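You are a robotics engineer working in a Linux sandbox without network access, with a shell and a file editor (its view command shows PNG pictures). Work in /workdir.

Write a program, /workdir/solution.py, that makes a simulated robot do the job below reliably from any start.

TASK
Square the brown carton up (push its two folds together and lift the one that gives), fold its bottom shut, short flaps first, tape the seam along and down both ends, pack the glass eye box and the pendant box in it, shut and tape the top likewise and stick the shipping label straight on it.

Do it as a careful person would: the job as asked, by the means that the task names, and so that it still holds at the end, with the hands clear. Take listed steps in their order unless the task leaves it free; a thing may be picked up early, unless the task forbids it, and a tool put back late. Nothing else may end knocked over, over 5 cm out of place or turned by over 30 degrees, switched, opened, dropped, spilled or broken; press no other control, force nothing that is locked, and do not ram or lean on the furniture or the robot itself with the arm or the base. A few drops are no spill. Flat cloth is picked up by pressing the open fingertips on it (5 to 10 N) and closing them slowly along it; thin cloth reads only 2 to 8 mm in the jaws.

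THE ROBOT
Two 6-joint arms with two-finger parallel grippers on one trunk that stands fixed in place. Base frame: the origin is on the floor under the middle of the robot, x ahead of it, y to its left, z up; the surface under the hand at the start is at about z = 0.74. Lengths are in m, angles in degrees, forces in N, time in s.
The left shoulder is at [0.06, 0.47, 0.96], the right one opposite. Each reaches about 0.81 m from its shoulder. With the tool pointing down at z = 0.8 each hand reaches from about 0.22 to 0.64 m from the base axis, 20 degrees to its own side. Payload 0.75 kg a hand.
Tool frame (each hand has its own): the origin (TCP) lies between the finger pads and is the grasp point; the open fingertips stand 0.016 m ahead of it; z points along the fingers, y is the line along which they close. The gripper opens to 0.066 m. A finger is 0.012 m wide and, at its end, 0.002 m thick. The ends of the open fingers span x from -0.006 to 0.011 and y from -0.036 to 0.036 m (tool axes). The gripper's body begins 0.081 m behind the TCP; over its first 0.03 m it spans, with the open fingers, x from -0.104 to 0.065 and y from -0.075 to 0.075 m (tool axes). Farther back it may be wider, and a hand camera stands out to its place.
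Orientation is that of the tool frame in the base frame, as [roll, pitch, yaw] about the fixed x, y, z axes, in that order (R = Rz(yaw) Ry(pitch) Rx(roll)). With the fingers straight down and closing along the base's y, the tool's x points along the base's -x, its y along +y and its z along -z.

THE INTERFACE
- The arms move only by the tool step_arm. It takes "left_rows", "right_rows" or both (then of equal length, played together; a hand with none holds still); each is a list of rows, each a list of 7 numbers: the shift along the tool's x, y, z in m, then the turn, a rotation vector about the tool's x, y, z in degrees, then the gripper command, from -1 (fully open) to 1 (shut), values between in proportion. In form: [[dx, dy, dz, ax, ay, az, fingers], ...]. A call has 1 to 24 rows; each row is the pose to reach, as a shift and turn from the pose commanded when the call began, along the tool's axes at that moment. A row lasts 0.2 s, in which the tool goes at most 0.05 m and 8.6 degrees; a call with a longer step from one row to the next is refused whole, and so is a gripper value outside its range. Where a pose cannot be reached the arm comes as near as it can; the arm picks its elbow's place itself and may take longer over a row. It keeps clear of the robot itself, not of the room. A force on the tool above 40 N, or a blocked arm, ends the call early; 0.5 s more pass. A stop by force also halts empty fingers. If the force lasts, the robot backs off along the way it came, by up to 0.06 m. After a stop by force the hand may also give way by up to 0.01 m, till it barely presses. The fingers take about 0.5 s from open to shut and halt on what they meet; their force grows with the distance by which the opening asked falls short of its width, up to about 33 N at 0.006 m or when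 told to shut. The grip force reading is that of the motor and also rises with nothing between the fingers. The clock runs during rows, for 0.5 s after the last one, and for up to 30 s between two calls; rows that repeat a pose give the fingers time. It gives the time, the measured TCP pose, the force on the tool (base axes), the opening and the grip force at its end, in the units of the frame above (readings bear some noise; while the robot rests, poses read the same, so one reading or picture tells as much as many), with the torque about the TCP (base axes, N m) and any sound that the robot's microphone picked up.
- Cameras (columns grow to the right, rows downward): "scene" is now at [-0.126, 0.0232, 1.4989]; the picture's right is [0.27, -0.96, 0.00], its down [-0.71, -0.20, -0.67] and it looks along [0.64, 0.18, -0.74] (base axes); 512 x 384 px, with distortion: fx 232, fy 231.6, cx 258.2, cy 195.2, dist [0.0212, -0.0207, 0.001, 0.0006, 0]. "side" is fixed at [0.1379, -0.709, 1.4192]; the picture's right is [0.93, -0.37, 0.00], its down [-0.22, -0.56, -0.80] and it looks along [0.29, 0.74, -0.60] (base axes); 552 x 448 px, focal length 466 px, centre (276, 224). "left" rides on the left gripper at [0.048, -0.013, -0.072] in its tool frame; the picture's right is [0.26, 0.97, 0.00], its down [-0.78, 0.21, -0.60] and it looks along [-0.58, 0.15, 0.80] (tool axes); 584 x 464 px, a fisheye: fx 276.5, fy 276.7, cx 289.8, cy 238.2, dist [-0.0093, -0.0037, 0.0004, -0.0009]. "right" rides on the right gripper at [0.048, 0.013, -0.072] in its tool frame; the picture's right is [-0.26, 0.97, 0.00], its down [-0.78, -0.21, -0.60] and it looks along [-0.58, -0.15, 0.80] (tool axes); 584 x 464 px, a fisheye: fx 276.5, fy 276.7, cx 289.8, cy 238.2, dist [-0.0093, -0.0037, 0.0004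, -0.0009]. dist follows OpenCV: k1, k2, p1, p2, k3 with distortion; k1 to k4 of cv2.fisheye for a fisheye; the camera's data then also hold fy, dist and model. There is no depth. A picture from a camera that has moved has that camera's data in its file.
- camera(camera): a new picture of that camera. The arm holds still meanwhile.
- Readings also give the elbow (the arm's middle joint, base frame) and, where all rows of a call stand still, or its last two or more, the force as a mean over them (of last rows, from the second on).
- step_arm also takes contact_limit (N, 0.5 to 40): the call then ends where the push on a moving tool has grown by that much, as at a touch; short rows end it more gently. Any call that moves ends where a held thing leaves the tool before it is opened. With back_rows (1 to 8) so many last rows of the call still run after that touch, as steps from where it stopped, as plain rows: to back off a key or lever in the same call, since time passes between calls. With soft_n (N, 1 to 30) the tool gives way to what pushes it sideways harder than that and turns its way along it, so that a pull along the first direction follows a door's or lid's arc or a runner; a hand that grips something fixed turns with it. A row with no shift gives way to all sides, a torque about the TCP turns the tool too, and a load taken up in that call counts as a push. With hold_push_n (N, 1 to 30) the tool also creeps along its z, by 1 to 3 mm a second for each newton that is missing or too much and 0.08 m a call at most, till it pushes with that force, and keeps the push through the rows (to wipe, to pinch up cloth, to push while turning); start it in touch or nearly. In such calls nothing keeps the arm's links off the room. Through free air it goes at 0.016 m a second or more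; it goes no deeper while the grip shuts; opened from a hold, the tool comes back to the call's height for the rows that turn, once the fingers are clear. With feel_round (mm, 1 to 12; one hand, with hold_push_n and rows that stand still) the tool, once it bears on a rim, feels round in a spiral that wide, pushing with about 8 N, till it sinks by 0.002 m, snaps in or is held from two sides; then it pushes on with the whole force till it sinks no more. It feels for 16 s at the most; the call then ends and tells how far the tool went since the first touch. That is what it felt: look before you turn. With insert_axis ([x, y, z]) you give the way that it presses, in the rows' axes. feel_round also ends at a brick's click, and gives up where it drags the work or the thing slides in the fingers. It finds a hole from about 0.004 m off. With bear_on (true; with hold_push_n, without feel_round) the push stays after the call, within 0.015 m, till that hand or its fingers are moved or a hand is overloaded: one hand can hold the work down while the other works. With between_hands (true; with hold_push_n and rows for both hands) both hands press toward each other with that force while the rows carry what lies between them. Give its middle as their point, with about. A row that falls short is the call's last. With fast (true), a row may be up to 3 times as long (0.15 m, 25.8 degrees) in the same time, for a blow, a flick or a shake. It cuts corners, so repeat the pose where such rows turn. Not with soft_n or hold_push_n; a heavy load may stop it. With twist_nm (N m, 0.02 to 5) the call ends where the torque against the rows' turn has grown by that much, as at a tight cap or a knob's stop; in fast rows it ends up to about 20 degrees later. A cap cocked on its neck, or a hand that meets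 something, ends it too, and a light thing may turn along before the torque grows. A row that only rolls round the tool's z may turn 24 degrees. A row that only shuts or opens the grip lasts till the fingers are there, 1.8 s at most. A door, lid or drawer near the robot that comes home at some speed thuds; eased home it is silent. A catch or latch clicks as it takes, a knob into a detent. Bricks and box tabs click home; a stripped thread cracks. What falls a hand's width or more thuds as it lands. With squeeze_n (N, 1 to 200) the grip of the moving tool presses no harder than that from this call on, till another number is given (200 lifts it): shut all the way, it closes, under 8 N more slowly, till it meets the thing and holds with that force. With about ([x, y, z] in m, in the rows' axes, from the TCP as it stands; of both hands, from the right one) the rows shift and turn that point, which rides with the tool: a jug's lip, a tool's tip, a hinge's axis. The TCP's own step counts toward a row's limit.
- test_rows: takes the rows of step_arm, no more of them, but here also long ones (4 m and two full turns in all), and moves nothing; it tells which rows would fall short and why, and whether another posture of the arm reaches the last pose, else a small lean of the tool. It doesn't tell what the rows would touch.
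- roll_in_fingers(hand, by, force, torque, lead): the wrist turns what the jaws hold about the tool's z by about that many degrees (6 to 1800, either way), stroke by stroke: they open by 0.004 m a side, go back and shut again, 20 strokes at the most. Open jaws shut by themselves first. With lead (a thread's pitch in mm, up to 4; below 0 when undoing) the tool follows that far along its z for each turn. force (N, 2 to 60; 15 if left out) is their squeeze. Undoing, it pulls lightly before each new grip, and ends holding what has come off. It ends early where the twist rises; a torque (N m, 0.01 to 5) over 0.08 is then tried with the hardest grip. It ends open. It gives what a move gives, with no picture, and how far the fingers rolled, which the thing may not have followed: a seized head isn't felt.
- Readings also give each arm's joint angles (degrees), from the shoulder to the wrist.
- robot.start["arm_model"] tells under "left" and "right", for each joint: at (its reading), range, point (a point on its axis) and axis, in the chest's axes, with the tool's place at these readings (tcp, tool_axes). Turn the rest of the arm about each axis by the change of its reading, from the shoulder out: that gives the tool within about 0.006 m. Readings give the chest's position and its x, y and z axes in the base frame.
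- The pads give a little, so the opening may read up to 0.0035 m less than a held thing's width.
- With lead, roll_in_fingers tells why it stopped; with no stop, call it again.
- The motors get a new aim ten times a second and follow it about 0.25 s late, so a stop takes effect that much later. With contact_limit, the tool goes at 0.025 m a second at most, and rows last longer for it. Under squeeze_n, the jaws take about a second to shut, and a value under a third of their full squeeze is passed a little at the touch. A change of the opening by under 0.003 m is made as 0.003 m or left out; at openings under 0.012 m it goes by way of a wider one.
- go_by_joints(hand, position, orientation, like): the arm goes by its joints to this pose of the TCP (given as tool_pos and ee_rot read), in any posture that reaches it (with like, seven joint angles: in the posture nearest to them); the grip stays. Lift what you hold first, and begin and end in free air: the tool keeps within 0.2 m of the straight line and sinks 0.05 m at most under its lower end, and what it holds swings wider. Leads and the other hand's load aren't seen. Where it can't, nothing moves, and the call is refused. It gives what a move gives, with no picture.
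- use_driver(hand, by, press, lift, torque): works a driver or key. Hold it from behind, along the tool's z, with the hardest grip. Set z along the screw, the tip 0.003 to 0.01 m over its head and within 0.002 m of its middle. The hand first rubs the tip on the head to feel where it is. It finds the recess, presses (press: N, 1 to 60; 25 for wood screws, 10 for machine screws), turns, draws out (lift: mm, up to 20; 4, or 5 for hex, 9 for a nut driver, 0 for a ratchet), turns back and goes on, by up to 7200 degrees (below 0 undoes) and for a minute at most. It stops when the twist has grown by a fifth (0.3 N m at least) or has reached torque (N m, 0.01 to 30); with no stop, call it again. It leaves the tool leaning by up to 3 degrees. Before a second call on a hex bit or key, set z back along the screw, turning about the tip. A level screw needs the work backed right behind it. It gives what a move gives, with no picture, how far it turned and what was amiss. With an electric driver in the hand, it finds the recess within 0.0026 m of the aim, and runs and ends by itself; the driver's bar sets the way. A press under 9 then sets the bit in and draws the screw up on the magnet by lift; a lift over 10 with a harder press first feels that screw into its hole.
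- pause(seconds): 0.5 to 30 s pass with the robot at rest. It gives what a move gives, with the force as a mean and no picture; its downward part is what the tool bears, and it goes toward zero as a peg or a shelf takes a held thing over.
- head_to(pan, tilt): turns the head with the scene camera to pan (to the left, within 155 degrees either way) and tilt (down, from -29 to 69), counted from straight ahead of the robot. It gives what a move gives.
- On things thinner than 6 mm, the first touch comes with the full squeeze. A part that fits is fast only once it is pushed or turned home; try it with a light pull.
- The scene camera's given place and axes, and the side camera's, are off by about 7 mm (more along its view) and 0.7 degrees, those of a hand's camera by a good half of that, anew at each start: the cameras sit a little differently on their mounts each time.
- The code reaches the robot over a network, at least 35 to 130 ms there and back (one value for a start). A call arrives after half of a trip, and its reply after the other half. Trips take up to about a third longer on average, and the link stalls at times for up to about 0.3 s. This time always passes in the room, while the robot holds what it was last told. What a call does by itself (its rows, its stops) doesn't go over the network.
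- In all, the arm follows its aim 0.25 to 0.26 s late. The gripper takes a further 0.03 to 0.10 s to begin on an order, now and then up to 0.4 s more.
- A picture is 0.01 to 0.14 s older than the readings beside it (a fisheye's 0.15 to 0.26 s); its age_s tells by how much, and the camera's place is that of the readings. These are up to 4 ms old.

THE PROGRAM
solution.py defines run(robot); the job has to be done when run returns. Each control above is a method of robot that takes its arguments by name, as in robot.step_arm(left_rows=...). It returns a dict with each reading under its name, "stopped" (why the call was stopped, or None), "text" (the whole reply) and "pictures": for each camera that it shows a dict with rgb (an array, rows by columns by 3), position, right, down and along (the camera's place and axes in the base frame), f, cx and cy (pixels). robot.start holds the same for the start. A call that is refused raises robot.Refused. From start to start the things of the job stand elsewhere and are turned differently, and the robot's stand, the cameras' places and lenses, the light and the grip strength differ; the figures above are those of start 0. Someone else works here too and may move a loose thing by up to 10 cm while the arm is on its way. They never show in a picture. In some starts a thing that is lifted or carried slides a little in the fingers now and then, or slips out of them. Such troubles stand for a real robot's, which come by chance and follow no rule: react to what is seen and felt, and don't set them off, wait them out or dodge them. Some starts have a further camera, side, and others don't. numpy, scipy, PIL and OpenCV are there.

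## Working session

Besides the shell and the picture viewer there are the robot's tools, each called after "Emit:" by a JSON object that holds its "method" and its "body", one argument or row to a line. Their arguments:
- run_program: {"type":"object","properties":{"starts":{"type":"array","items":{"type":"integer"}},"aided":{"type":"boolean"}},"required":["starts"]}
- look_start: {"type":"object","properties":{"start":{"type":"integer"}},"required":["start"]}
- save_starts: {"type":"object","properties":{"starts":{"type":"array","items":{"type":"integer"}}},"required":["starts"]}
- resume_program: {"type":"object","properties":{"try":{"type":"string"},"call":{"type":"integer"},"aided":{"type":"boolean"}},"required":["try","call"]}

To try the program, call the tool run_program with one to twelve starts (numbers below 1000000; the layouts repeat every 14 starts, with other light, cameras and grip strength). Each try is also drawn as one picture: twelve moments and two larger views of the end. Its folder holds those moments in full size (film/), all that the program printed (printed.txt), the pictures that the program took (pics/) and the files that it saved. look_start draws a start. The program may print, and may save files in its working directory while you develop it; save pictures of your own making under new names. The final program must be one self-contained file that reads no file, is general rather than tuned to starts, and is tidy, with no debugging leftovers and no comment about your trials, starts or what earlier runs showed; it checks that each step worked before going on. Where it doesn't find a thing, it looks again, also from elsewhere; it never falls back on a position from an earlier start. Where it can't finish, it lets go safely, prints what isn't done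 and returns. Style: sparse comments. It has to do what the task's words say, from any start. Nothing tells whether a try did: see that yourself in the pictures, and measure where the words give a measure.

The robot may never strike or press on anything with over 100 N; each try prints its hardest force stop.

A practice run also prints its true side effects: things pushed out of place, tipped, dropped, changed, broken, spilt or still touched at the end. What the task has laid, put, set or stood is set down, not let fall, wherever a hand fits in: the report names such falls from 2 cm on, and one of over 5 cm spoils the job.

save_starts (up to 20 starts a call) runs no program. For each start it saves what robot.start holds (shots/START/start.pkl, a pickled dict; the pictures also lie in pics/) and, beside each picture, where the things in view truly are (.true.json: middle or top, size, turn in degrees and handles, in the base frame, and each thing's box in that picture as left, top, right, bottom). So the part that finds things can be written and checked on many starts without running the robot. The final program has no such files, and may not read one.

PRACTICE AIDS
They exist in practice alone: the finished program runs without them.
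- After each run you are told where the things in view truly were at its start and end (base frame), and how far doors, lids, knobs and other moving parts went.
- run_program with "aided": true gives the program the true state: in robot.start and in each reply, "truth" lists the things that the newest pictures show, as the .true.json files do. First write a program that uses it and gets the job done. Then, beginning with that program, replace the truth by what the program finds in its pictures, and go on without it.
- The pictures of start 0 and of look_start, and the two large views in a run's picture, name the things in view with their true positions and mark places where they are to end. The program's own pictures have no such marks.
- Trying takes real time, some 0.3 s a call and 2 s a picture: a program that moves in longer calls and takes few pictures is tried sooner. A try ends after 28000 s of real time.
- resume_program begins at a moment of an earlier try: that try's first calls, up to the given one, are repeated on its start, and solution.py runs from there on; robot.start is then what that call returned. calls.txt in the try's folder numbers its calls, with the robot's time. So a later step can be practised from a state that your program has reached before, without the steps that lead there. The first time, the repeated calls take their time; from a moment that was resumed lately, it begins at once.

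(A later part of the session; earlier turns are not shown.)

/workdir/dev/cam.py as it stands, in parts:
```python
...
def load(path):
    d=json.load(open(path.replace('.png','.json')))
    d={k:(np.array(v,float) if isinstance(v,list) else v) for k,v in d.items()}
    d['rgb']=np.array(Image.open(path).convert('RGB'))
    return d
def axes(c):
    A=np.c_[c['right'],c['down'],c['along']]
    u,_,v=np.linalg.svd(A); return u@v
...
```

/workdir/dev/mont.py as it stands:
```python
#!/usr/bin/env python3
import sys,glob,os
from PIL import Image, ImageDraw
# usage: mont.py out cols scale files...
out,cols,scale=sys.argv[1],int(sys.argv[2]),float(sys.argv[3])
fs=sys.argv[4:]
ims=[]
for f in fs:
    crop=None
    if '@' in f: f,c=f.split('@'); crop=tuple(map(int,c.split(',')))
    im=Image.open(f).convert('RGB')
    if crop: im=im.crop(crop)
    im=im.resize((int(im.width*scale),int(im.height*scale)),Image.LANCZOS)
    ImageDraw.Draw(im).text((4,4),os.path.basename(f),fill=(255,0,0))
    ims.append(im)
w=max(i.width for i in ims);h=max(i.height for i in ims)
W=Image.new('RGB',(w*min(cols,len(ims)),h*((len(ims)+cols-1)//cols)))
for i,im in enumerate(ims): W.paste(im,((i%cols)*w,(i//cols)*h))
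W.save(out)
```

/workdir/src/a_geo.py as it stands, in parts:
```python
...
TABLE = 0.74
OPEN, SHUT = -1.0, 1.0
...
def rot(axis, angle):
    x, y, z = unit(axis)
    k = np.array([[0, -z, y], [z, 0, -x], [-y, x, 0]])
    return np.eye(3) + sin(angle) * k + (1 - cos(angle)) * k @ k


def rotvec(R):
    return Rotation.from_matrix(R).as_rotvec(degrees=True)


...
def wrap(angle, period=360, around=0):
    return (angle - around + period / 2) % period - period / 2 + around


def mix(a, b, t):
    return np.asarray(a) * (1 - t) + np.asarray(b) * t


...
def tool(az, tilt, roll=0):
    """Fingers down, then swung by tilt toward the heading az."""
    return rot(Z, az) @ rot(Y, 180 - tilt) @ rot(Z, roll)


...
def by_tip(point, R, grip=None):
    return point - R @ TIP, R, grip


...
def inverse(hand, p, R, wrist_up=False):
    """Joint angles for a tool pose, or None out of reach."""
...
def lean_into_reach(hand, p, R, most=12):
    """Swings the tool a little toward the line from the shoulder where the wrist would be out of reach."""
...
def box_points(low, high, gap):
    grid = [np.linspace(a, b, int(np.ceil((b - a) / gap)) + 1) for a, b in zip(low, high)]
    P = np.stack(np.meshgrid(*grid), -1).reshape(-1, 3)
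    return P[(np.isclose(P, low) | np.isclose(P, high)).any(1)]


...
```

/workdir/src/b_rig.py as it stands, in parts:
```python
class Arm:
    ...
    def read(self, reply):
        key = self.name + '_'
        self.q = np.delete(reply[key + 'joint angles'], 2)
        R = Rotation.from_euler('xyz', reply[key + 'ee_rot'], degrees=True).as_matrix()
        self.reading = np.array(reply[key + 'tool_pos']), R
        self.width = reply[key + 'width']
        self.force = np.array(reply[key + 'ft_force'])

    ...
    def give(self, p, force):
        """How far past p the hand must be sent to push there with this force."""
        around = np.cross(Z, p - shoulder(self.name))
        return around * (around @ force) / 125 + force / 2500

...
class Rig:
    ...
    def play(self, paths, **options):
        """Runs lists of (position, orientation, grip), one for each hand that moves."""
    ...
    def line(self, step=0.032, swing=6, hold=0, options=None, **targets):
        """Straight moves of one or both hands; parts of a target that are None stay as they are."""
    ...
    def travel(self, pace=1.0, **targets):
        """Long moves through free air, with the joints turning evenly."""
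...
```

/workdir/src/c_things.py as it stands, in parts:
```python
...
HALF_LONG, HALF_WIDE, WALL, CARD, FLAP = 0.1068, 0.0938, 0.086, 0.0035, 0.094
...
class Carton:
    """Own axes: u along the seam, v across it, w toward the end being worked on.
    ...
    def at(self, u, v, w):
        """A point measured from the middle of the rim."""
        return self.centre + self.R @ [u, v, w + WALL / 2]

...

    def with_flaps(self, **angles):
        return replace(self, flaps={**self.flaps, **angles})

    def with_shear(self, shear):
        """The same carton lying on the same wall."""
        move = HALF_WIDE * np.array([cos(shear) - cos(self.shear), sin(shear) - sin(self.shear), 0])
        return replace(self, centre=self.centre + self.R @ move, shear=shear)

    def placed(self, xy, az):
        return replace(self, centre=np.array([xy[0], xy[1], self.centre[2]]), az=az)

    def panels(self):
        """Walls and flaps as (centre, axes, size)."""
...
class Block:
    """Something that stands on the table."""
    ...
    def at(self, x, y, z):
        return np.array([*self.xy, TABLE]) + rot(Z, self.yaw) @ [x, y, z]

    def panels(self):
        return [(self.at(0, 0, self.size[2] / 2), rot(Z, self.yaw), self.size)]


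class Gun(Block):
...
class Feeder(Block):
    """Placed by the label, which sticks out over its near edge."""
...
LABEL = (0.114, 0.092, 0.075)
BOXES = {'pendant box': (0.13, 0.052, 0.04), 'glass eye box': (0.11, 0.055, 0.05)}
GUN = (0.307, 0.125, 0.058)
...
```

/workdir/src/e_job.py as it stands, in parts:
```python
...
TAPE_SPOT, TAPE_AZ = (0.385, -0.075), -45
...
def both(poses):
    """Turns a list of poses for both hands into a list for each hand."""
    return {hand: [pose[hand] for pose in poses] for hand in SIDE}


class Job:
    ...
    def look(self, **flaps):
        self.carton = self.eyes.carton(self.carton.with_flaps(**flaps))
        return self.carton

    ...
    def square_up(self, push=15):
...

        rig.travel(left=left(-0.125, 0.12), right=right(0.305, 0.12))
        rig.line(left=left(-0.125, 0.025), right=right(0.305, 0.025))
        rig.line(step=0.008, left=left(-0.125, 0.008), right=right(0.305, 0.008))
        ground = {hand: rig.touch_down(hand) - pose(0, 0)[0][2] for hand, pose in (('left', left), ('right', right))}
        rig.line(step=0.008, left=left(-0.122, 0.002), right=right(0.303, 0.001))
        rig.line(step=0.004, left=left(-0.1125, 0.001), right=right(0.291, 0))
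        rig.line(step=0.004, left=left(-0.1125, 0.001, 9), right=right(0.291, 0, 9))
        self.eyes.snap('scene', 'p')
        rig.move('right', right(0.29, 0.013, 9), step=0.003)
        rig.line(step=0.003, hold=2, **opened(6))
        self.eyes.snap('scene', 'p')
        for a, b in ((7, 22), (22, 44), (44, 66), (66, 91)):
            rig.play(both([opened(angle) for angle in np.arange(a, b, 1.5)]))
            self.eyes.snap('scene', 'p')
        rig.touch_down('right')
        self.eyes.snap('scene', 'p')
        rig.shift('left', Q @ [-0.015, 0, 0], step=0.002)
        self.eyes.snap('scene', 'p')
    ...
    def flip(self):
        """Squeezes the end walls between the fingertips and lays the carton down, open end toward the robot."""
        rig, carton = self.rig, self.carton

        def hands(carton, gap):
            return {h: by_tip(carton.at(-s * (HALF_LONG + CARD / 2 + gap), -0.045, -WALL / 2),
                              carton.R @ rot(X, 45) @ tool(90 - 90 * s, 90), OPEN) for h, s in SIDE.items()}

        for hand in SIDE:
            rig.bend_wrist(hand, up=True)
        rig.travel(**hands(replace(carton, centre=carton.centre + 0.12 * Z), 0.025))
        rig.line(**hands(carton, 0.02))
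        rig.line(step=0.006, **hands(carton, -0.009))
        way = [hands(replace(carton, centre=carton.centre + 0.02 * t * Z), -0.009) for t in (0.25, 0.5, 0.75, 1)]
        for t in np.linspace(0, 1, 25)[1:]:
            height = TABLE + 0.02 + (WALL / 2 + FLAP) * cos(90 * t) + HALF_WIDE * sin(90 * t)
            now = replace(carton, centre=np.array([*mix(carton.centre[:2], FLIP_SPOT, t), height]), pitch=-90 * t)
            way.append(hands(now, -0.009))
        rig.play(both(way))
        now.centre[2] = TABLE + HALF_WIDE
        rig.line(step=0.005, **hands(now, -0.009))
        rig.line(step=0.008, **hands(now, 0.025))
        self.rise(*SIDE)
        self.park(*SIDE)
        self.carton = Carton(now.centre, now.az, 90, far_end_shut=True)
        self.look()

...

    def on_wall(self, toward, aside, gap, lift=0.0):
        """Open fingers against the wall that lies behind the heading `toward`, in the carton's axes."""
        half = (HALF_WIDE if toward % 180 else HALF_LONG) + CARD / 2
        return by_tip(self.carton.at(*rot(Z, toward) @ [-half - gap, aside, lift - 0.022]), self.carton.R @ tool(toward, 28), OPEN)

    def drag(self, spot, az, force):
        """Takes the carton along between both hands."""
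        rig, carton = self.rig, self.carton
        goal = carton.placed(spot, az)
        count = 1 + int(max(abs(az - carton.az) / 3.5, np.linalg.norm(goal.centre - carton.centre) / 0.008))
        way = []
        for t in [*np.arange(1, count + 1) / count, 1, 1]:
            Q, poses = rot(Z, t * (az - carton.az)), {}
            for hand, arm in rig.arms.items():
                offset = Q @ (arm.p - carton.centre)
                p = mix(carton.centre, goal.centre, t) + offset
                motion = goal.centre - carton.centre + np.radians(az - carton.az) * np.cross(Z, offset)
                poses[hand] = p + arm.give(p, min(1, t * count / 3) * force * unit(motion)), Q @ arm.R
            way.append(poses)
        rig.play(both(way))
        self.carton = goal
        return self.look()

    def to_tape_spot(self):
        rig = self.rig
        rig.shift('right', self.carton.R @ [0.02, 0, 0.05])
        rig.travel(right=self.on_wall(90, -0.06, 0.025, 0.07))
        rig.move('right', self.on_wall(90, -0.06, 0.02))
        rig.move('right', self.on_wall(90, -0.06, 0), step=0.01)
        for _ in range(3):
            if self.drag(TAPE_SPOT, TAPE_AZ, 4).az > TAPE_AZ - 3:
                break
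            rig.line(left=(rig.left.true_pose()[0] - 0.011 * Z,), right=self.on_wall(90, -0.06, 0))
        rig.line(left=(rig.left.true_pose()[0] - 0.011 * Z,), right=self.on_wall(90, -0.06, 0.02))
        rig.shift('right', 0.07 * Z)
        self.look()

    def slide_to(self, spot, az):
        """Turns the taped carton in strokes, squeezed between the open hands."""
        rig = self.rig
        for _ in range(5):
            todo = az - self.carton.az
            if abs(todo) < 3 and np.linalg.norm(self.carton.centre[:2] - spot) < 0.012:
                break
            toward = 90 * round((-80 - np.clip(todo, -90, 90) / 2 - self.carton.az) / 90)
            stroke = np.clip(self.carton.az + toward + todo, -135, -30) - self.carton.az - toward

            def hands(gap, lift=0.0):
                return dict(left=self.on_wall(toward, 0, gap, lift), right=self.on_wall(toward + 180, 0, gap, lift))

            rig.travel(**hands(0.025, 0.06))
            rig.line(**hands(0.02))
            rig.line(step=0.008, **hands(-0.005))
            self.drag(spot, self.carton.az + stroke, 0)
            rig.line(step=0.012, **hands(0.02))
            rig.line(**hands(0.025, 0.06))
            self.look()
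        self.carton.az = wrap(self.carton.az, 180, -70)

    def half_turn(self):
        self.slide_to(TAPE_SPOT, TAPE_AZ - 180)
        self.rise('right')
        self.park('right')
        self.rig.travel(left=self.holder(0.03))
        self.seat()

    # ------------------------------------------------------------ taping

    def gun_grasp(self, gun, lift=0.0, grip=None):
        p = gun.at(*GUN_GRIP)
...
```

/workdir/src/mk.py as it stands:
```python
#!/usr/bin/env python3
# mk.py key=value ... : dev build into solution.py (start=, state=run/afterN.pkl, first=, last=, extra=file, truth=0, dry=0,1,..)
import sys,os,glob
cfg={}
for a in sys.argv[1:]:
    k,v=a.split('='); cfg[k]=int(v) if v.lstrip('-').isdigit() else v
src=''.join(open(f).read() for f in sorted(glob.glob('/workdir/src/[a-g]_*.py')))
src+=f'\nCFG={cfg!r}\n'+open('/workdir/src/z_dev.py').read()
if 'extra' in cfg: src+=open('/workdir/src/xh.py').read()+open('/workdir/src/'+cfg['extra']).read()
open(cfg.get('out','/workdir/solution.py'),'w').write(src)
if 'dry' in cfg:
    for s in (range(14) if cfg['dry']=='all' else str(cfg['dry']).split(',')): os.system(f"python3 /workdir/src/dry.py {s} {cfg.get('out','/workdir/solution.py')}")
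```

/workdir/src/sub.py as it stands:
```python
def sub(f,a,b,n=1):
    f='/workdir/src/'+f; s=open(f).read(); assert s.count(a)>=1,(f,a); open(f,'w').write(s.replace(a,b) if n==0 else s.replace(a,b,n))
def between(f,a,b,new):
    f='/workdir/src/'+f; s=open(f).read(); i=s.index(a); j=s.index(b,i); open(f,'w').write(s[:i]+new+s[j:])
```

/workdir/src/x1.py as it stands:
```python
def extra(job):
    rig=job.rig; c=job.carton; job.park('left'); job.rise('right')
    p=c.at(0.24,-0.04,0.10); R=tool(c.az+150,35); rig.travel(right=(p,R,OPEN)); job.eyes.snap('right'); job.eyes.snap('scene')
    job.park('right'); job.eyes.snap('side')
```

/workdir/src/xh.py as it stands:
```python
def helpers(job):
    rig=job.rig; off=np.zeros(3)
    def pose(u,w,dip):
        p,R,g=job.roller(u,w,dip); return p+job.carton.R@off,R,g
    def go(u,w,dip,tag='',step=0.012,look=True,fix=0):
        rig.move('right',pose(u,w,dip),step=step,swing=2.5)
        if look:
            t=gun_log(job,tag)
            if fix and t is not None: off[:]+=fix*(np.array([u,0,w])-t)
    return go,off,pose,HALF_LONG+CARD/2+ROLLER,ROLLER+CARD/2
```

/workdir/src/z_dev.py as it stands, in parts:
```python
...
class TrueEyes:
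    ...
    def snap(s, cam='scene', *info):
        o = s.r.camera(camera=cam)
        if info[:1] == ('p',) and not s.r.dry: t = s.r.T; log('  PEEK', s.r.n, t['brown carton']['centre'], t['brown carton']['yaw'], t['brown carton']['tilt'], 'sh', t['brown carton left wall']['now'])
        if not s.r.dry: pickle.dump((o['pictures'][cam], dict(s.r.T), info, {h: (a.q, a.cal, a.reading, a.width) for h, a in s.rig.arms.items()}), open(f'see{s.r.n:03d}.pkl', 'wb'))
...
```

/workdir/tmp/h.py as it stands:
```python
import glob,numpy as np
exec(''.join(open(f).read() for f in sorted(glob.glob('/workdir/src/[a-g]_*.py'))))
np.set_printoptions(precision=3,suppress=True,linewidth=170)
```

View /workdir/tmp/m.png

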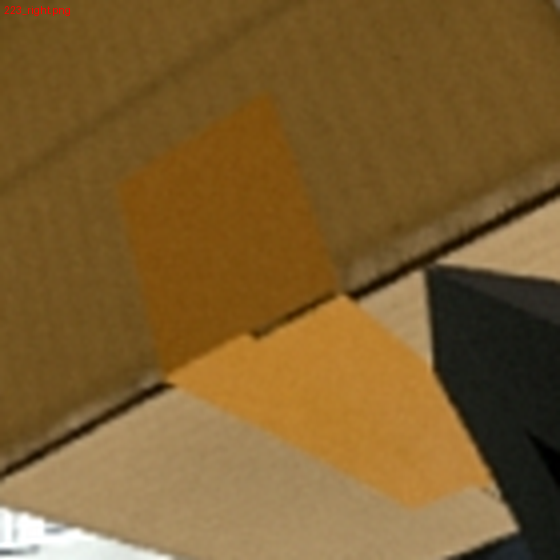

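```bash
cd /workdir/src; python3 - <<'E'
from sub import *
between('e_job.py','    def slide_to(self, spot, az):','    def half_turn(self):','''    def slide_to(self, spot, az):
        """Turns the taped carton in strokes, squeezed between the open hands."""
        rig = self.rig

        def hands(carton, toward, gap, lift=0.0, squeeze=0.0):
            poses = {}
            for hand, side in (('left', toward), ('right', toward + 180)):
                p, R, grip = carton.on_wall(side, 0, gap, lift)
                poses[hand] = p + rig.arms[hand].give(p, squeeze * carton.R @ rot(Z, side) @ X), R, grip
            return poses

        for _ in range(5):
            carton = self.carton
            todo = az - carton.az
            if abs(todo) < 3 and np.linalg.norm(carton.centre[:2] - spot) < 0.012:
                break
            toward = 90 * round((-85 - np.clip(todo, -90, 90) / 2 - carton.az) / 90)
            stroke = np.clip(carton.az + toward + todo, -138, -30) - carton.az - toward
            rig.travel(**hands(replace(carton, az=-90), 0, 0.04, 0.07))
            rig.travel(**hands(carton, toward, 0.025, 0.06))
            rig.line(**hands(carton, toward, 0.02))
            rig.line(step=0.008, **hands(carton, toward, 0, squeeze=5))
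            count = 2 + int(max(abs(stroke) / 3.5, np.linalg.norm(carton.centre[:2] - spot) / 0.008))
            way = [carton.placed(mix(carton.centre[:2], spot, t), carton.az + t * stroke) for t in np.linspace(0, 1, count)]
            rig.play(both([hands(now, toward, 0, squeeze=5) for now in way + way[-1:]]))
            rig.line(step=0.012, **hands(way[-1], toward, 0.02))
            rig.line(**hands(way[-1], toward, 0.025, 0.06))
            self.carton = way[-1]
            self.look()
        self.carton.az = wrap(self.carton.az, 180, -70)

''')
between('e_job.py','    def on_wall(self, toward','    def drag(','')
sub('e_job.py','self.on_wall(','self.carton.on_wall(',0)
sub('c_things.py','    def with_flaps(','''    def on_wall(self, toward, aside, gap, lift=0.0):
        """Open fingers against the wall that lies behind the heading `toward`, in the carton's axes."""
        half = (HALF_WIDE if toward % 180 else HALF_LONG) + CARD / 2
        return by_tip(self.at(*rot(Z, toward) @ [-half - gap, aside, lift - 0.022]), self.R @ tool(toward, 28), OPEN)

    def with_flaps(''')
E
python3 mk.py start=0 state=081_start0/after10.pkl last=15 extra=x1.py quiet=0 dry=0 | cut -c1-400
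```

```text
[0] calls 264 t 257 
  12:take_gun: R table=-2@218 
  15:put_gun_back: R table=-1@254
```

Emit:
{"method": "resume_program", "body": {
  "try": "081_start0",
  "call": 181,
  "aided": true
}}

```text
start 0: the program ran to its end; ended at 470 s after 98 calls; force stops 0; side effects: none; picture: runs/082_start0/film.png
truly, at the start (base frame, m): brown carton middle [0.412, -0.028, 0.742], turned -90.0 degrees; glass eye box middle [0.297, 0.156, 0.765], turned -52.0 degrees; brown carton inside top [0.375, -0.028, 0.836], turned -90.0 degrees; pendant box middle [0.402, 0.206, 0.76], turned 94.0 degrees; shipping label middle [0.51, 0.18, 0.815], turned -90.0 degrees; brown carton left bottom flap middle [0.326, -0.015, 0.749], turned to 0.0 degrees (shut 90.0, open 0.0); brown carton front bottom flap middle [0.322, -0.028, 0.742], turned to 0.0 degrees (shut 90.0, open 0.0); brown carton left wall middle [0.412, -0.015, 0.749], turned to 2.0 degrees (shut 90.0, open 0.0); brown carton back bottom flap middle [0.322, -0.212, 0.752], turned to 0.0 degrees (shut 90.0, open 0.0); brown carton back wall middle [0.412, -0.212, 0.752], turned to 178.0 degrees (shut 90.0, open 0.0); brown carton right bottom flap middle [0.326, -0.225, 0.745], turned to -0.0 degrees (shut 90.0, open 0.0); brown carton left top flap middle [0.498, -0.015, 0.749], turned to 0.0 degrees (shut 90.0, open 0.0); brown carton front top flap middle [0.502, -0.028, 0.742], turned to 0.0 degrees (shut 90.0, open 0.0); brown carton right wall middle [0.412, -0.225, 0.745], turned to 2.0 degrees (shut 90.0, open 0.0); brown carton back top flap middle [0.502, -0.212, 0.752], turned to 0.0 degrees (shut 90.0, open 0.0); brown carton right top flap middle [0.498, -0.225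, 0.745], turned to -0.0 degrees (shut 90.0, open 0.0)
truly, at the end (base frame, m): brown carton middle [0.453, -0.007, 0.876], turned 136.0 degrees; glass eye box middle [0.297, 0.156, 0.765], turned -52.0 degrees; brown carton inside top [0.387, -0.074, 0.914], turned 136.0 degrees; pendant box middle [0.402, 0.206, 0.76], turned 94.0 degrees; shipping label middle [0.51, 0.18, 0.815], turned -90.0 degrees; brown carton back wall middle [0.318, -0.139, 0.876], turned to 91.2 degrees (shut 90.0, open 0.0); brown carton back bottom flap middle [0.351, -0.106, 0.92], turned to 89.9 degrees (shut 90.0, open 0.0); brown carton left bottom flap middle [0.429, -0.114, 0.916], turned to 89.7 degrees (shut 90.0, open 0.0); brown carton left wall middle [0.462, -0.148, 0.876], turned to 88.8 degrees (shut 90.0, open 0.0); brown carton back top flap middle [0.319, -0.139, 0.786], turned to 0.9 degrees (shut 90.0, open 0.0); brown carton right bottom flap middle [0.342, -0.032, 0.916], turned to 89.7 degrees (shut 90.0, open 0.0); brown carton front bottom flap middle [0.42, -0.041, 0.92], turned to 89.7 degrees (shut 90.0, open 0.0); red tape gun middle [0.477, -0.424, 0.769], turned 9.0 degrees; brown carton left top flap middle [0.462, -0.148, 0.79], turned to 0.0 degrees (shut 90.0, open 0.0); brown carton right wall middle [0.309, 0.001, 0.876], turned to 88.8 degrees (shut 90.0, open 0.0); label feeder middle [0.536, 0.18, 0.777], turned -90.0 degrees
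truly, parts that move: brown carton left bottom flap turns from 90 (shut) to 0 (open) degrees: 0 at the start, 0 to 90 on the way, 89.7 at the end; brown carton front bottom flap turns from 90 (shut) to 0 (open) degrees: 0 at the start, 0 to 89.7 on the way, 89.7 at the end; brown carton left wall turns from 90 (shut) to 0 (open) degrees: 2 at the start, 2 to 89.2 on the way, 88.8 at the end; brown carton back bottom flap turns from 90 (shut) to 0 (open) degrees: 0 at the start, 0 to 90.3 on the way, 89.9 at the end; brown carton back wall turns from 90 (shut) to 0 (open) degrees: 178 at the start, 90.8 to 178 on the way, 91.2 at the end; brown carton right bottom flap turns from 90 (shut) to 0 (open) degrees: -0 at the start, -0 to 90 on the way, 89.7 at the end; brown carton left top flap turns from 90 (shut) to 0 (open) degrees: 0 at the start, 0 to 0 on the way, 0 at the end; brown carton front top flap turns from 90 (shut) to 0 (open) degrees: 0 at the start, 0 to 3.6 on the way, 0.2 at the end
```

```bash
cd /workdir; d=$(ls -dt runs/*/|head -1); W=150 ./lg "GUN|ERR|SAVED|SEE"; rm tmp/m.png; python3 dev/mont.py tmp/m.png 2 2 $(ls $d/pics/*_scene.png | tail -1)@250,120,450,300 $(ls $d/pics/*_right.png | tail -1)@230,60,480,260
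```

```text
/workdir/runs/082_start0/
  SEE 190 (458,-147,876) az-133.5 sh88.9 L90 R90 F90 K90 foot [390. -80. 876.] tilt 90
  SEE 199 (372,-62,876) az-223.7 sh88.9 L90 R90 F90 K90 foot [438.   5. 876.] tilt 90
  SEE 207 (388,-74,876) az-224.2 sh88.9 L90 R90 F90 K90 foot [455.  -7. 876.] tilt 90
  SEE 212 (388,-74,876) az-44.2 sh88.9 L90 R90 F90 K90 foot [455.  -7. 876.] tilt 90
SAVED after11 call 215
SAVED after12 call 226
  SEE 231 (388,-74,876) az-44.2 sh88.9 L90 R90 F90 K90 foot [455.  -7. 876.] tilt 90
SAVED after13 call 236
  GUN 239 press true 120,-3,-53 dip34 | model 117,0,-50 | cmd 92,5,-29 | j1 -2.0 F11,5,-4 w21.6 c387,-74 az-44 F90 K90 
  GUN 242 press true 120,-4,-52 dip35 | model 117,-1,-47 | cmd 93,5,-25 | j1 -1.9 F12,5,-5 w21.6 c386,-74 az-44 F90 K90 
  GUN 245 press true 119,-3,-47 dip35 | model 116,0,-42 | cmd 93,5,-21 | j1 -1.9 F11,4,-5 w21.6 c386,-74 az-44 F90 K90 
  GUN 248 press true 120,-4,-44 dip35 | model 116,0,-39 | cmd 93,6,-17 | j1 -1.8 F11,4,-5 w21.6 c386,-74 az-44 F90 K90 
  GUN 251 press true 119,-2,-39 dip35 | model 116,1,-34 | cmd 93,6,-13 | j1 -1.8 F10,5,-6 w21.6 c386,-74 az-44 F90 K90 rip
  GUN 253 hop true 102,0,18 dip45 | model 97,1,22 | cmd 94,6,36 | j1 0.0 F5,5,-4 w21.6 c386,-73 az-44 F90 K90 rip, rip
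  GUN 255 down true 93,0,15 dip54 | model 93,4,14 | cmd 95,5,15 | j1 -0.1 F3,6,0 w21.6 c386,-74 az-44 F90 K90 
  GUN 257 top true 23,2,14 dip74 | model 24,6,13 | cmd 27,5,11 | j1 -0.4 F3,4,3 w21.6 c386,-74 az-44 F90 K90 rip, rip
  GUN 261 end true -33,1,14 dip74 | model -31,4,13 | cmd -28,5,11 | j1 -0.3 F0,4,2 w21.6 c386,-74 az-44 F90 K90 rip
SAVED after14 call 263
SAVED after15 call 272
```

View /workdir/tmp/m.png

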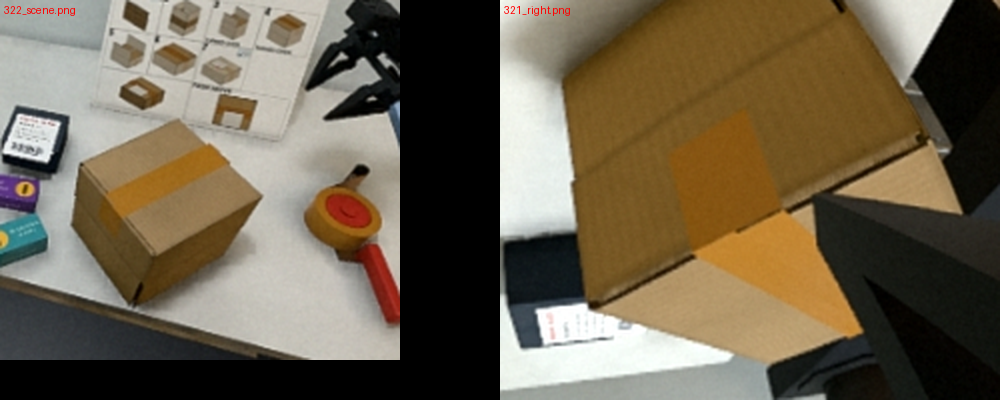

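```bash
cd /workdir
cd src; python3 - <<'E'
from sub import *
sub('c_things.py','    def with_flaps(','''    def on_corner(self, toward, gap, lift=0.0):
        """Open fingers astride the upright edge that lies behind the diagonal heading `toward`."""
        way = rot(Z, toward) @ X
        corner = -np.sign(way) * [HALF_LONG + CARD / 2, HALF_WIDE + CARD / 2, 0]
        return by_tip(self.at(*corner + (0.028 - gap) * way + (lift - 0.022) * Z), self.R @ tool(toward, 28), OPEN)

    def with_flaps(''')
sub('e_job.py','p, R, grip = carton.on_wall(side, 0, gap, lift)','p, R, grip = carton.on_corner(side, gap, lift)')
sub('e_job.py','squeezed between the open hands','its corners between the open hands')
sub('e_job.py',"toward = 90 * round((-85 - np.clip(todo, -90, 90) / 2 - carton.az) / 90)","toward = 45 + 90 * round((-130 - np.clip(todo, -20, 20) * 1.5 - carton.az) / 90)")
sub('e_job.py',"-138, -30) - carton.az","-142, -30) - carton.az")
sub('e_job.py',"rig.travel(**hands(replace(carton, az=-90), 0, 0.04, 0.07))","rig.travel(**hands(replace(carton, az=-135), 45, 0.04, 0.07))")
sub('e_job.py',"for _ in range(5):\n            carton = self.carton","for _ in range(6):\n            carton = self.carton")
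E
python3 mk.py start=0 state=081_start0/after10.pkl last=11 quiet=0 dry=0 cc=1| cut -c1-400; grep -E "^[0-9]" ../tmp/dry/log.txt | cut -c1-90 | awk 'NR%7==5'; python3 mk.py start=0 state=082_start0/after15.pkl last=18 quiet=0 dry=0 cc=1| cut -c1-400
```

```text
ERROR 11:half_turn Trouble('the left hand cannot reach [ 0.462 -0.004  0.912]') half_turn:846 slide_to:838 play:1027 play:273 commands:203
[0] calls 185 t 115
185 115s l(378,42,912) e0,-1,-4 r1 F0,0,0 w66.0 r(398,-188,912) e2,2,-2 r0 F0,0,0 w66.0 # 
[0] calls 312 t 244 
  17:flip: L feeder=4@291 
  18:<lambda>: R jump=-24@304
```

```bash
cd /workdir; cat > tmp/s.py <<'E'
exec(open('/workdir/tmp/h.py').read())
for z in (0.876,0.79):
  for hd in (-20,-30,-45,-90,-120,-135,-142):
    c=Carton(np.array([0.385,-0.075,z]),hd-45); out=[]
    for h,t in (('left',45),('right',225)):
      for gap,lift in ((0,0),(0.025,0.06)):
        p,R,_=c.on_corner(t,gap,lift); R2=lean_into_reach(h,p,R); q=inverse(h,p,R2); out.append(f"{np.linalg.norm(rotvec(R2@R.T)):.0f} {None if q is None else q[2:].round(0)}")
    print(z,hd,*out)
E
python3 tmp/s.py
```

```text
0.876 -20 0 [ 81. -28.  56.  68.] 0 [ 79. -26.  64.  66.] 8 [  28.   23.  103. -124.] 12 None
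0.876 -30 0 [ 89. -25.  47.  56.] 0 [ 88. -23.  56.  54.] 0 [  35.   25.  105. -118.] 7 [  28.   26.  107. -116.]
0.876 -45 0 [ 97. -15.  38.  30.] 0 [ 97. -14.  46.  29.] 0 [  64.   27.   87. -112.] 0 [  52.   26.   98. -109.]
0.876 -90 0 [ 84.  26.  51. -59.] 0 [ 83.  24.  59. -57.] 0 [112.  33.  49. -80.] 0 [109.  29.  59. -77.]
0.876 -120 0 [ 41.  28.  83. -83.] 0 [ 30.  28.  95. -80.] 0 [126.  14.  28. -25.] 0 [125.  11.  40. -23.]
0.876 -135 12 [ 28.  29.  84. -93.] 12 None 0 [126. -11.  28.  20.] 0 [124.  -9.  40.  18.]
0.876 -142 12 None 12 None 0 [124. -21.  31.  39.] 0 [122. -17.  43.  35.]
0.79 -20 0 [ 86. -33.  45.  76.] 0 [ 87. -30.  52.  74.] 4 [  28.   22.   99. -128.] 11 [  28.   23.   99. -127.]
0.79 -30 0 [ 94. -32.  36.  65.] 0 [ 96. -29.  43.  62.] 0 [  45.   24.   93. -123.] 1 [  28.   24.  105. -120.]
0.79 -45 0 [101. -22.  25.  38.] 0 [105. -19.  32.  35.] 0 [  70.   27.   76. -118.] 0 [  63.   26.   86. -115.]
0.79 -90 0 [ 89.  32.  40. -67.] 0 [ 91.  29.  46. -65.] 0 [117.  43.  37. -94.] 0 [117.  36.  46. -88.]
0.79 -120 0 [ 49.  29.  72. -89.] 0 [ 47.  28.  80. -88.] 0 [131.  35.  12. -47.] 0 [133.  20.  23. -32.]
0.79 -135 9 [ 28.  28.  80. -97.] 11 [ 28.  29.  83. -97.] 0 [131. -29.  11.  39.] 0 [133. -16.  22.  26.]
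0.79 -142 12 None 12 None 0 [129. -42.  16.  62.] 0 [131. -27.  26.  47.]
```

```bash
cd /workdir/src; python3 - <<'E'
from sub import *
sub('e_job.py',"toward = 45 + 90 * round((-130 - np.clip(todo, -20, 20) * 1.5 - carton.az) / 90)\n            stroke = np.clip(carton.az + toward + todo, -142, -30) - carton.az - toward",
"facing = wrap(carton.az + 45, 90, -79 - 4 * np.sign(todo))\n            toward, stroke = facing - carton.az, np.clip(facing + todo, -128, -30) - facing")
sub('e_job.py',"-0.009)","-0.012)",0)
sub('e_job.py',"rig.line(step=0.006, **hands(carton, -0.012))","rig.line(step=0.006, **hands(carton, -0.012))\n        self.eyes.snap('scene', 'p')")
sub('e_job.py',"        now.centre[2] = TABLE + HALF_WIDE\n","        self.eyes.snap('scene', 'p')\n        now.centre[2] = TABLE + HALF_WIDE\n")
E
grep -n "0.012)" e_job.py | cut -c1-140 | head -20; python3 mk.py start=0 state=081_start0/after10.pkl last=11 quiet=0 dry=0 cc=1| cut -c1-400;  python3 mk.py start=0 state=082_start0/after15.pkl last=20 quiet=0 dry=0 cc=1| cut -c1-400
```

```text
175:        rig.line(step=0.006, **hands(carton, -0.012))
177:        way = [hands(replace(carton, centre=carton.centre + 0.02 * t * Z), -0.012) for t in (0.25, 0.5, 0.75, 1)]
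181:            way.append(hands(now, -0.012))
185:        rig.line(step=0.005, **hands(now, -0.012))
243:        rig.move(hand, pinch(start, AJAR), step=0.012)
444:            self.roll((ON_WALL + 0.004, w, WALL_DIP), step=0.012)
445:            self.roll((pressed, w, WALL_DIP), step=0.012)
461:        self.roll((-0.03, 0.05, TOP_DIP), (0.10, 0.06, TOP_DIP), step=0.012)
492:        rig.move('left', inside(0.02, -0.005), step=0.012)
[0] calls 215 t 166
[0] calls 368 t 324 
  17:flip: L feeder=4@301 
  18:<lambda>: R jump=-24@314 
  19:<lambda>: L feeder=-0@330, L pendant box=-19@334, L table=1@330, L body-carton=-2@339 
  20:<lambda>: L glass eye box=-21@357, L body-carton=-2@353
```

```bash
cd /workdir/src; python3 mk.py start=0 state=082_start0/after15.pkl last=18 quiet=0
```

```text
(no output)
```

Emit:
{"method": "resume_program", "body": {
  "try": "082_start0",
  "call": 272,
  "aided": true
}}

```text
start 0: the program ran to its end; ended at 554 s after 50 calls; force stops 0; side effects: none; picture: runs/083_start0/film.png
truly, at the start (base frame, m): brown carton middle [0.412, -0.028, 0.742], turned -90.0 degrees; glass eye box middle [0.297, 0.156, 0.765], turned -52.0 degrees; brown carton inside top [0.375, -0.028, 0.836], turned -90.0 degrees; pendant box middle [0.402, 0.206, 0.76], turned 94.0 degrees; shipping label middle [0.51, 0.18, 0.815], turned -90.0 degrees; brown carton left bottom flap middle [0.326, -0.015, 0.749], turned to 0.0 degrees (shut 90.0, open 0.0); brown carton front bottom flap middle [0.322, -0.028, 0.742], turned to 0.0 degrees (shut 90.0, open 0.0); brown carton left wall middle [0.412, -0.015, 0.749], turned to 2.0 degrees (shut 90.0, open 0.0); brown carton back bottom flap middle [0.322, -0.212, 0.752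], turned to 0.0 degrees (shut 90.0, open 0.0); brown carton back wall middle [0.412, -0.212, 0.752], turned to 178.0 degrees (shut 90.0, open 0.0); brown carton right bottom flap middle [0.326, -0.225, 0.745], turned to -0.0 degrees (shut 90.0, open 0.0); brown carton left top flap middle [0.498, -0.015, 0.749], turned to 0.0 degrees (shut 90.0, open 0.0); brown carton front top flap middle [0.502, -0.028, 0.742], turned to 0.0 degrees (shut 90.0, open 0.0); brown carton right wall middle [0.412, -0.225, 0.745], turned to 2.0 degrees (shut 90.0, open 0.0); brown carton back top flap middle [0.502, -0.212, 0.752], turned to 0.0 degrees (shut 90.0, open 0.0); brown carton right top flap middle [0.498, -0.225, 0.745], turned to -0.0 degrees (shut 90.0, open 0.0)
truly, at the end (base frame, m): brown carton middle [0.276, -0.061, 0.786], turned 89.0 degrees; glass eye box middle [0.297, 0.156, 0.765], turned -52.0 degrees; pendant box middle [0.402, 0.206, 0.76], turned 94.0 degrees; shipping label middle [0.51, 0.18, 0.815], turned -90.0 degrees; brown carton left top flap middle [0.37, -0.183, 0.869], turned to -19.7 degrees (shut 90.0, open 0.0); brown carton left wall middle [0.369, -0.167, 0.785], turned to 88.8 degrees (shut 90.0, open 0.0); brown carton front top flap middle [0.277, -0.061, 0.876], turned to 1.2 degrees (shut 90.0, open 0.0); brown carton right top flap middle [0.372, 0.063, 0.869], turned to -20.8 degrees (shut 90.0, open 0.0); red tape gun middle [0.477, -0.424, 0.769], turned 9.0 degrees; brown carton back top flap middle [0.466, -0.059, 0.875], turned to -1.0 degrees (shut 90.0, open 0.0); brown carton left bottom flap middle [0.369, -0.12, 0.746], turned to 89.7 degrees (shut 90.0, open 0.0); label feeder middle [0.536, 0.18, 0.777], turned -90.0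 degrees; brown carton right wall middle [0.372, 0.047, 0.785], turned to 88.8 degrees (shut 90.0, open 0.0); brown carton front bottom flap middle [0.323, -0.061, 0.742], turned to 89.7 degrees (shut 90.0, open 0.0); brown carton back wall middle [0.465, -0.059, 0.785], turned to 91.2 degrees (shut 90.0, open 0.0); brown carton back bottom flap middle [0.417, -0.059, 0.742], turned to 89.9 degrees (shut 90.0, open 0.0)
truly, parts that move: brown carton left bottom flap turns from 90 (shut) to 0 (open) degrees: 0 at the start, 0 to 90 on the way, 89.7 at the end; brown carton front bottom flap turns from 90 (shut) to 0 (open) degrees: 0 at the start, 0 to 89.7 on the way, 89.7 at the end; brown carton left wall turns from 90 (shut) to 0 (open) degrees: 2 at the start, 2 to 88.9 on the way, 88.8 at the end; brown carton back bottom flap turns from 90 (shut) to 0 (open) degrees: 0 at the start, 0 to 90.2 on the way, 89.9 at the end; brown carton back wall turns from 90 (shut) to 0 (open) degrees: 178 at the start, 91.1 to 178 on the way, 91.2 at the end; brown carton right bottom flap turns from 90 (shut) to 0 (open) degrees: -0 at the start, -0 to 90 on the way, 89.7 at the end; brown carton left top flap turns from 90 (shut) to 0 (open) degrees: 0 at the start, -39.8 to 1 on the way, -19.7 at the end; brown carton front top flap turns from 90 (shut) to 0 (open) degrees: 0 at the start, 0 to 5 on the way, 1.2 at the end
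```

```bash
cd /workdir; d=$(ls -dt runs/*/|head -1); W=150 ./lg "GUN|ERR|SAVED|SEE|PEEK|stopped"; rm tmp/m.png; python3 dev/mont.py tmp/m.png 4 1.3 $(for f in $(ls $d/pics/*_scene.png | tail -8); do echo $f@220,110,450,310; done)
```

```text
/workdir/runs/083_start0/
  SEE 280 (385,-76,876) az-80.8 sh88.8 L90 R90 F90 K90 foot [478. -63. 876.] tilt 90
  SEE 288 (384,-74,876) az-90.0 sh88.8 L90 R90 F90 K90 foot [479. -76. 876.] tilt 90
SAVED after16 call 289
  PEEK 297 [0.49, -0.077, 0.876] 90.0 90 sh 88.8
  PEEK 300 [0.417, -0.075, 0.761] 90.0 1 sh 88.8
  SEE 309 (418,-76,836) az-89.2 sh88.8 L-0 R0 F1 K-1 foot [418. -77. 742.] tilt 0
SAVED after17 call 309
  SEE 319 (370,-60,785) az-90.8 sh88.8 L-21 R-20 F1 K-1 foot [276. -61. 786.] tilt 90
  SEE 322 (370,-60,785) az-90.8 sh88.8 L-21 R-20 F1 K-1 foot [276. -61. 786.] tilt 90
SAVED after18 call 322
```

View /workdir/tmp/m.png

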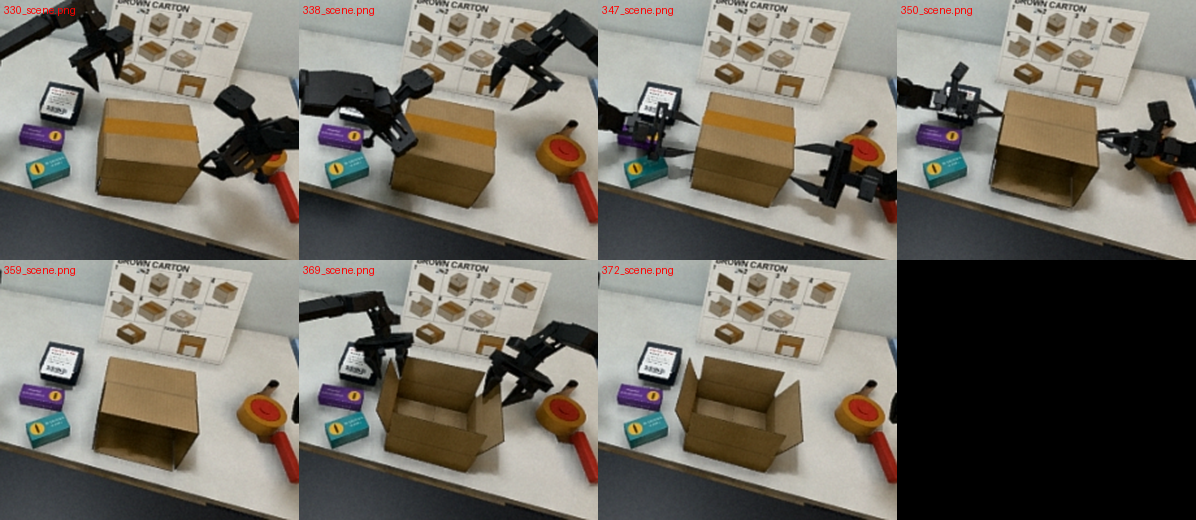

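```bash
cd /workdir
cat > tmp/lay.py <<'E'
import json
def layout(s):
    T={}
    for f in glob.glob(f'/workdir/shots/{s}/pics/*.true.json'):
        for t in json.load(open(f))['things']: T[t['name']]=t
    th={n:Block(np.array(T[n]['centre'][:2]),T[n]['yaw'],tuple(T[n]['size'])) for n in BOXES}
    t=T['shipping label']; th['feeder']=Feeder(np.array(t['centre'][:2]),t['yaw']+90,LABEL)
    if 'red tape gun' in T: t=T['red tape gun']; th['gun']=Gun(np.array(t['centre'][:2]),t['yaw'],GUN)
    c=T['brown carton']; carton=Carton(np.array([*c['centre'][:2],TABLE+CARD/2]),c['yaw'],90,0).with_shear(2)
    return carton,th,T
E
cat > tmp/s.py <<'E'
exec(open('/workdir/tmp/h.py').read()); exec(open('/workdir/tmp/lay.py').read())
im=np.full((3*330,5*330,3),255,np.uint8)
for s in range(14):
    c,th,T=layout(s); ox,oy=(s%5)*330,(s//5)*330
    px=lambda p:(int(ox+150-p[1]*290),int(oy+325-(p[0]-0.1)*400*290/400))
    def poly(ce,R,sz,col):
        P=box_points(-np.array(sz)/2,np.array(sz)/2,1)@R.T+ce; h=cv2.convexHull(np.array([px(p) for p in P])); cv2.polylines(im,[h],True,col,1)
    for p in c.panels(): poly(*p,(30,110,170))
    for n,t in th.items():
        for p in t.panels(): poly(*p,{'pendant box':(160,0,130),'glass eye box':(150,150,0),'feeder':(0,0,0),'gun':(0,0,255)}[n])
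    if 'leaflet' in T: t=T['leaflet']; poly(np.array(t['centre']),rot(Z,t['yaw']),t['size'],(120,120,120))
    cv2.line(im,px((0.19,0.5)),px((0.19,-0.6)),(0,0,0)); cv2.circle(im,px(TAPE_SPOT),int(0.145*290),(0,200,0),1); cv2.putText(im,str(s),(ox+5,oy+60),0,0.7,(0,0,0),2)
cv2.imwrite('/workdir/tmp/m.png',np.vstack([im[r*330+60:r*330+310] for r in range(3)]))
E
python3 tmp/s.py
```

```text
(no output)
```

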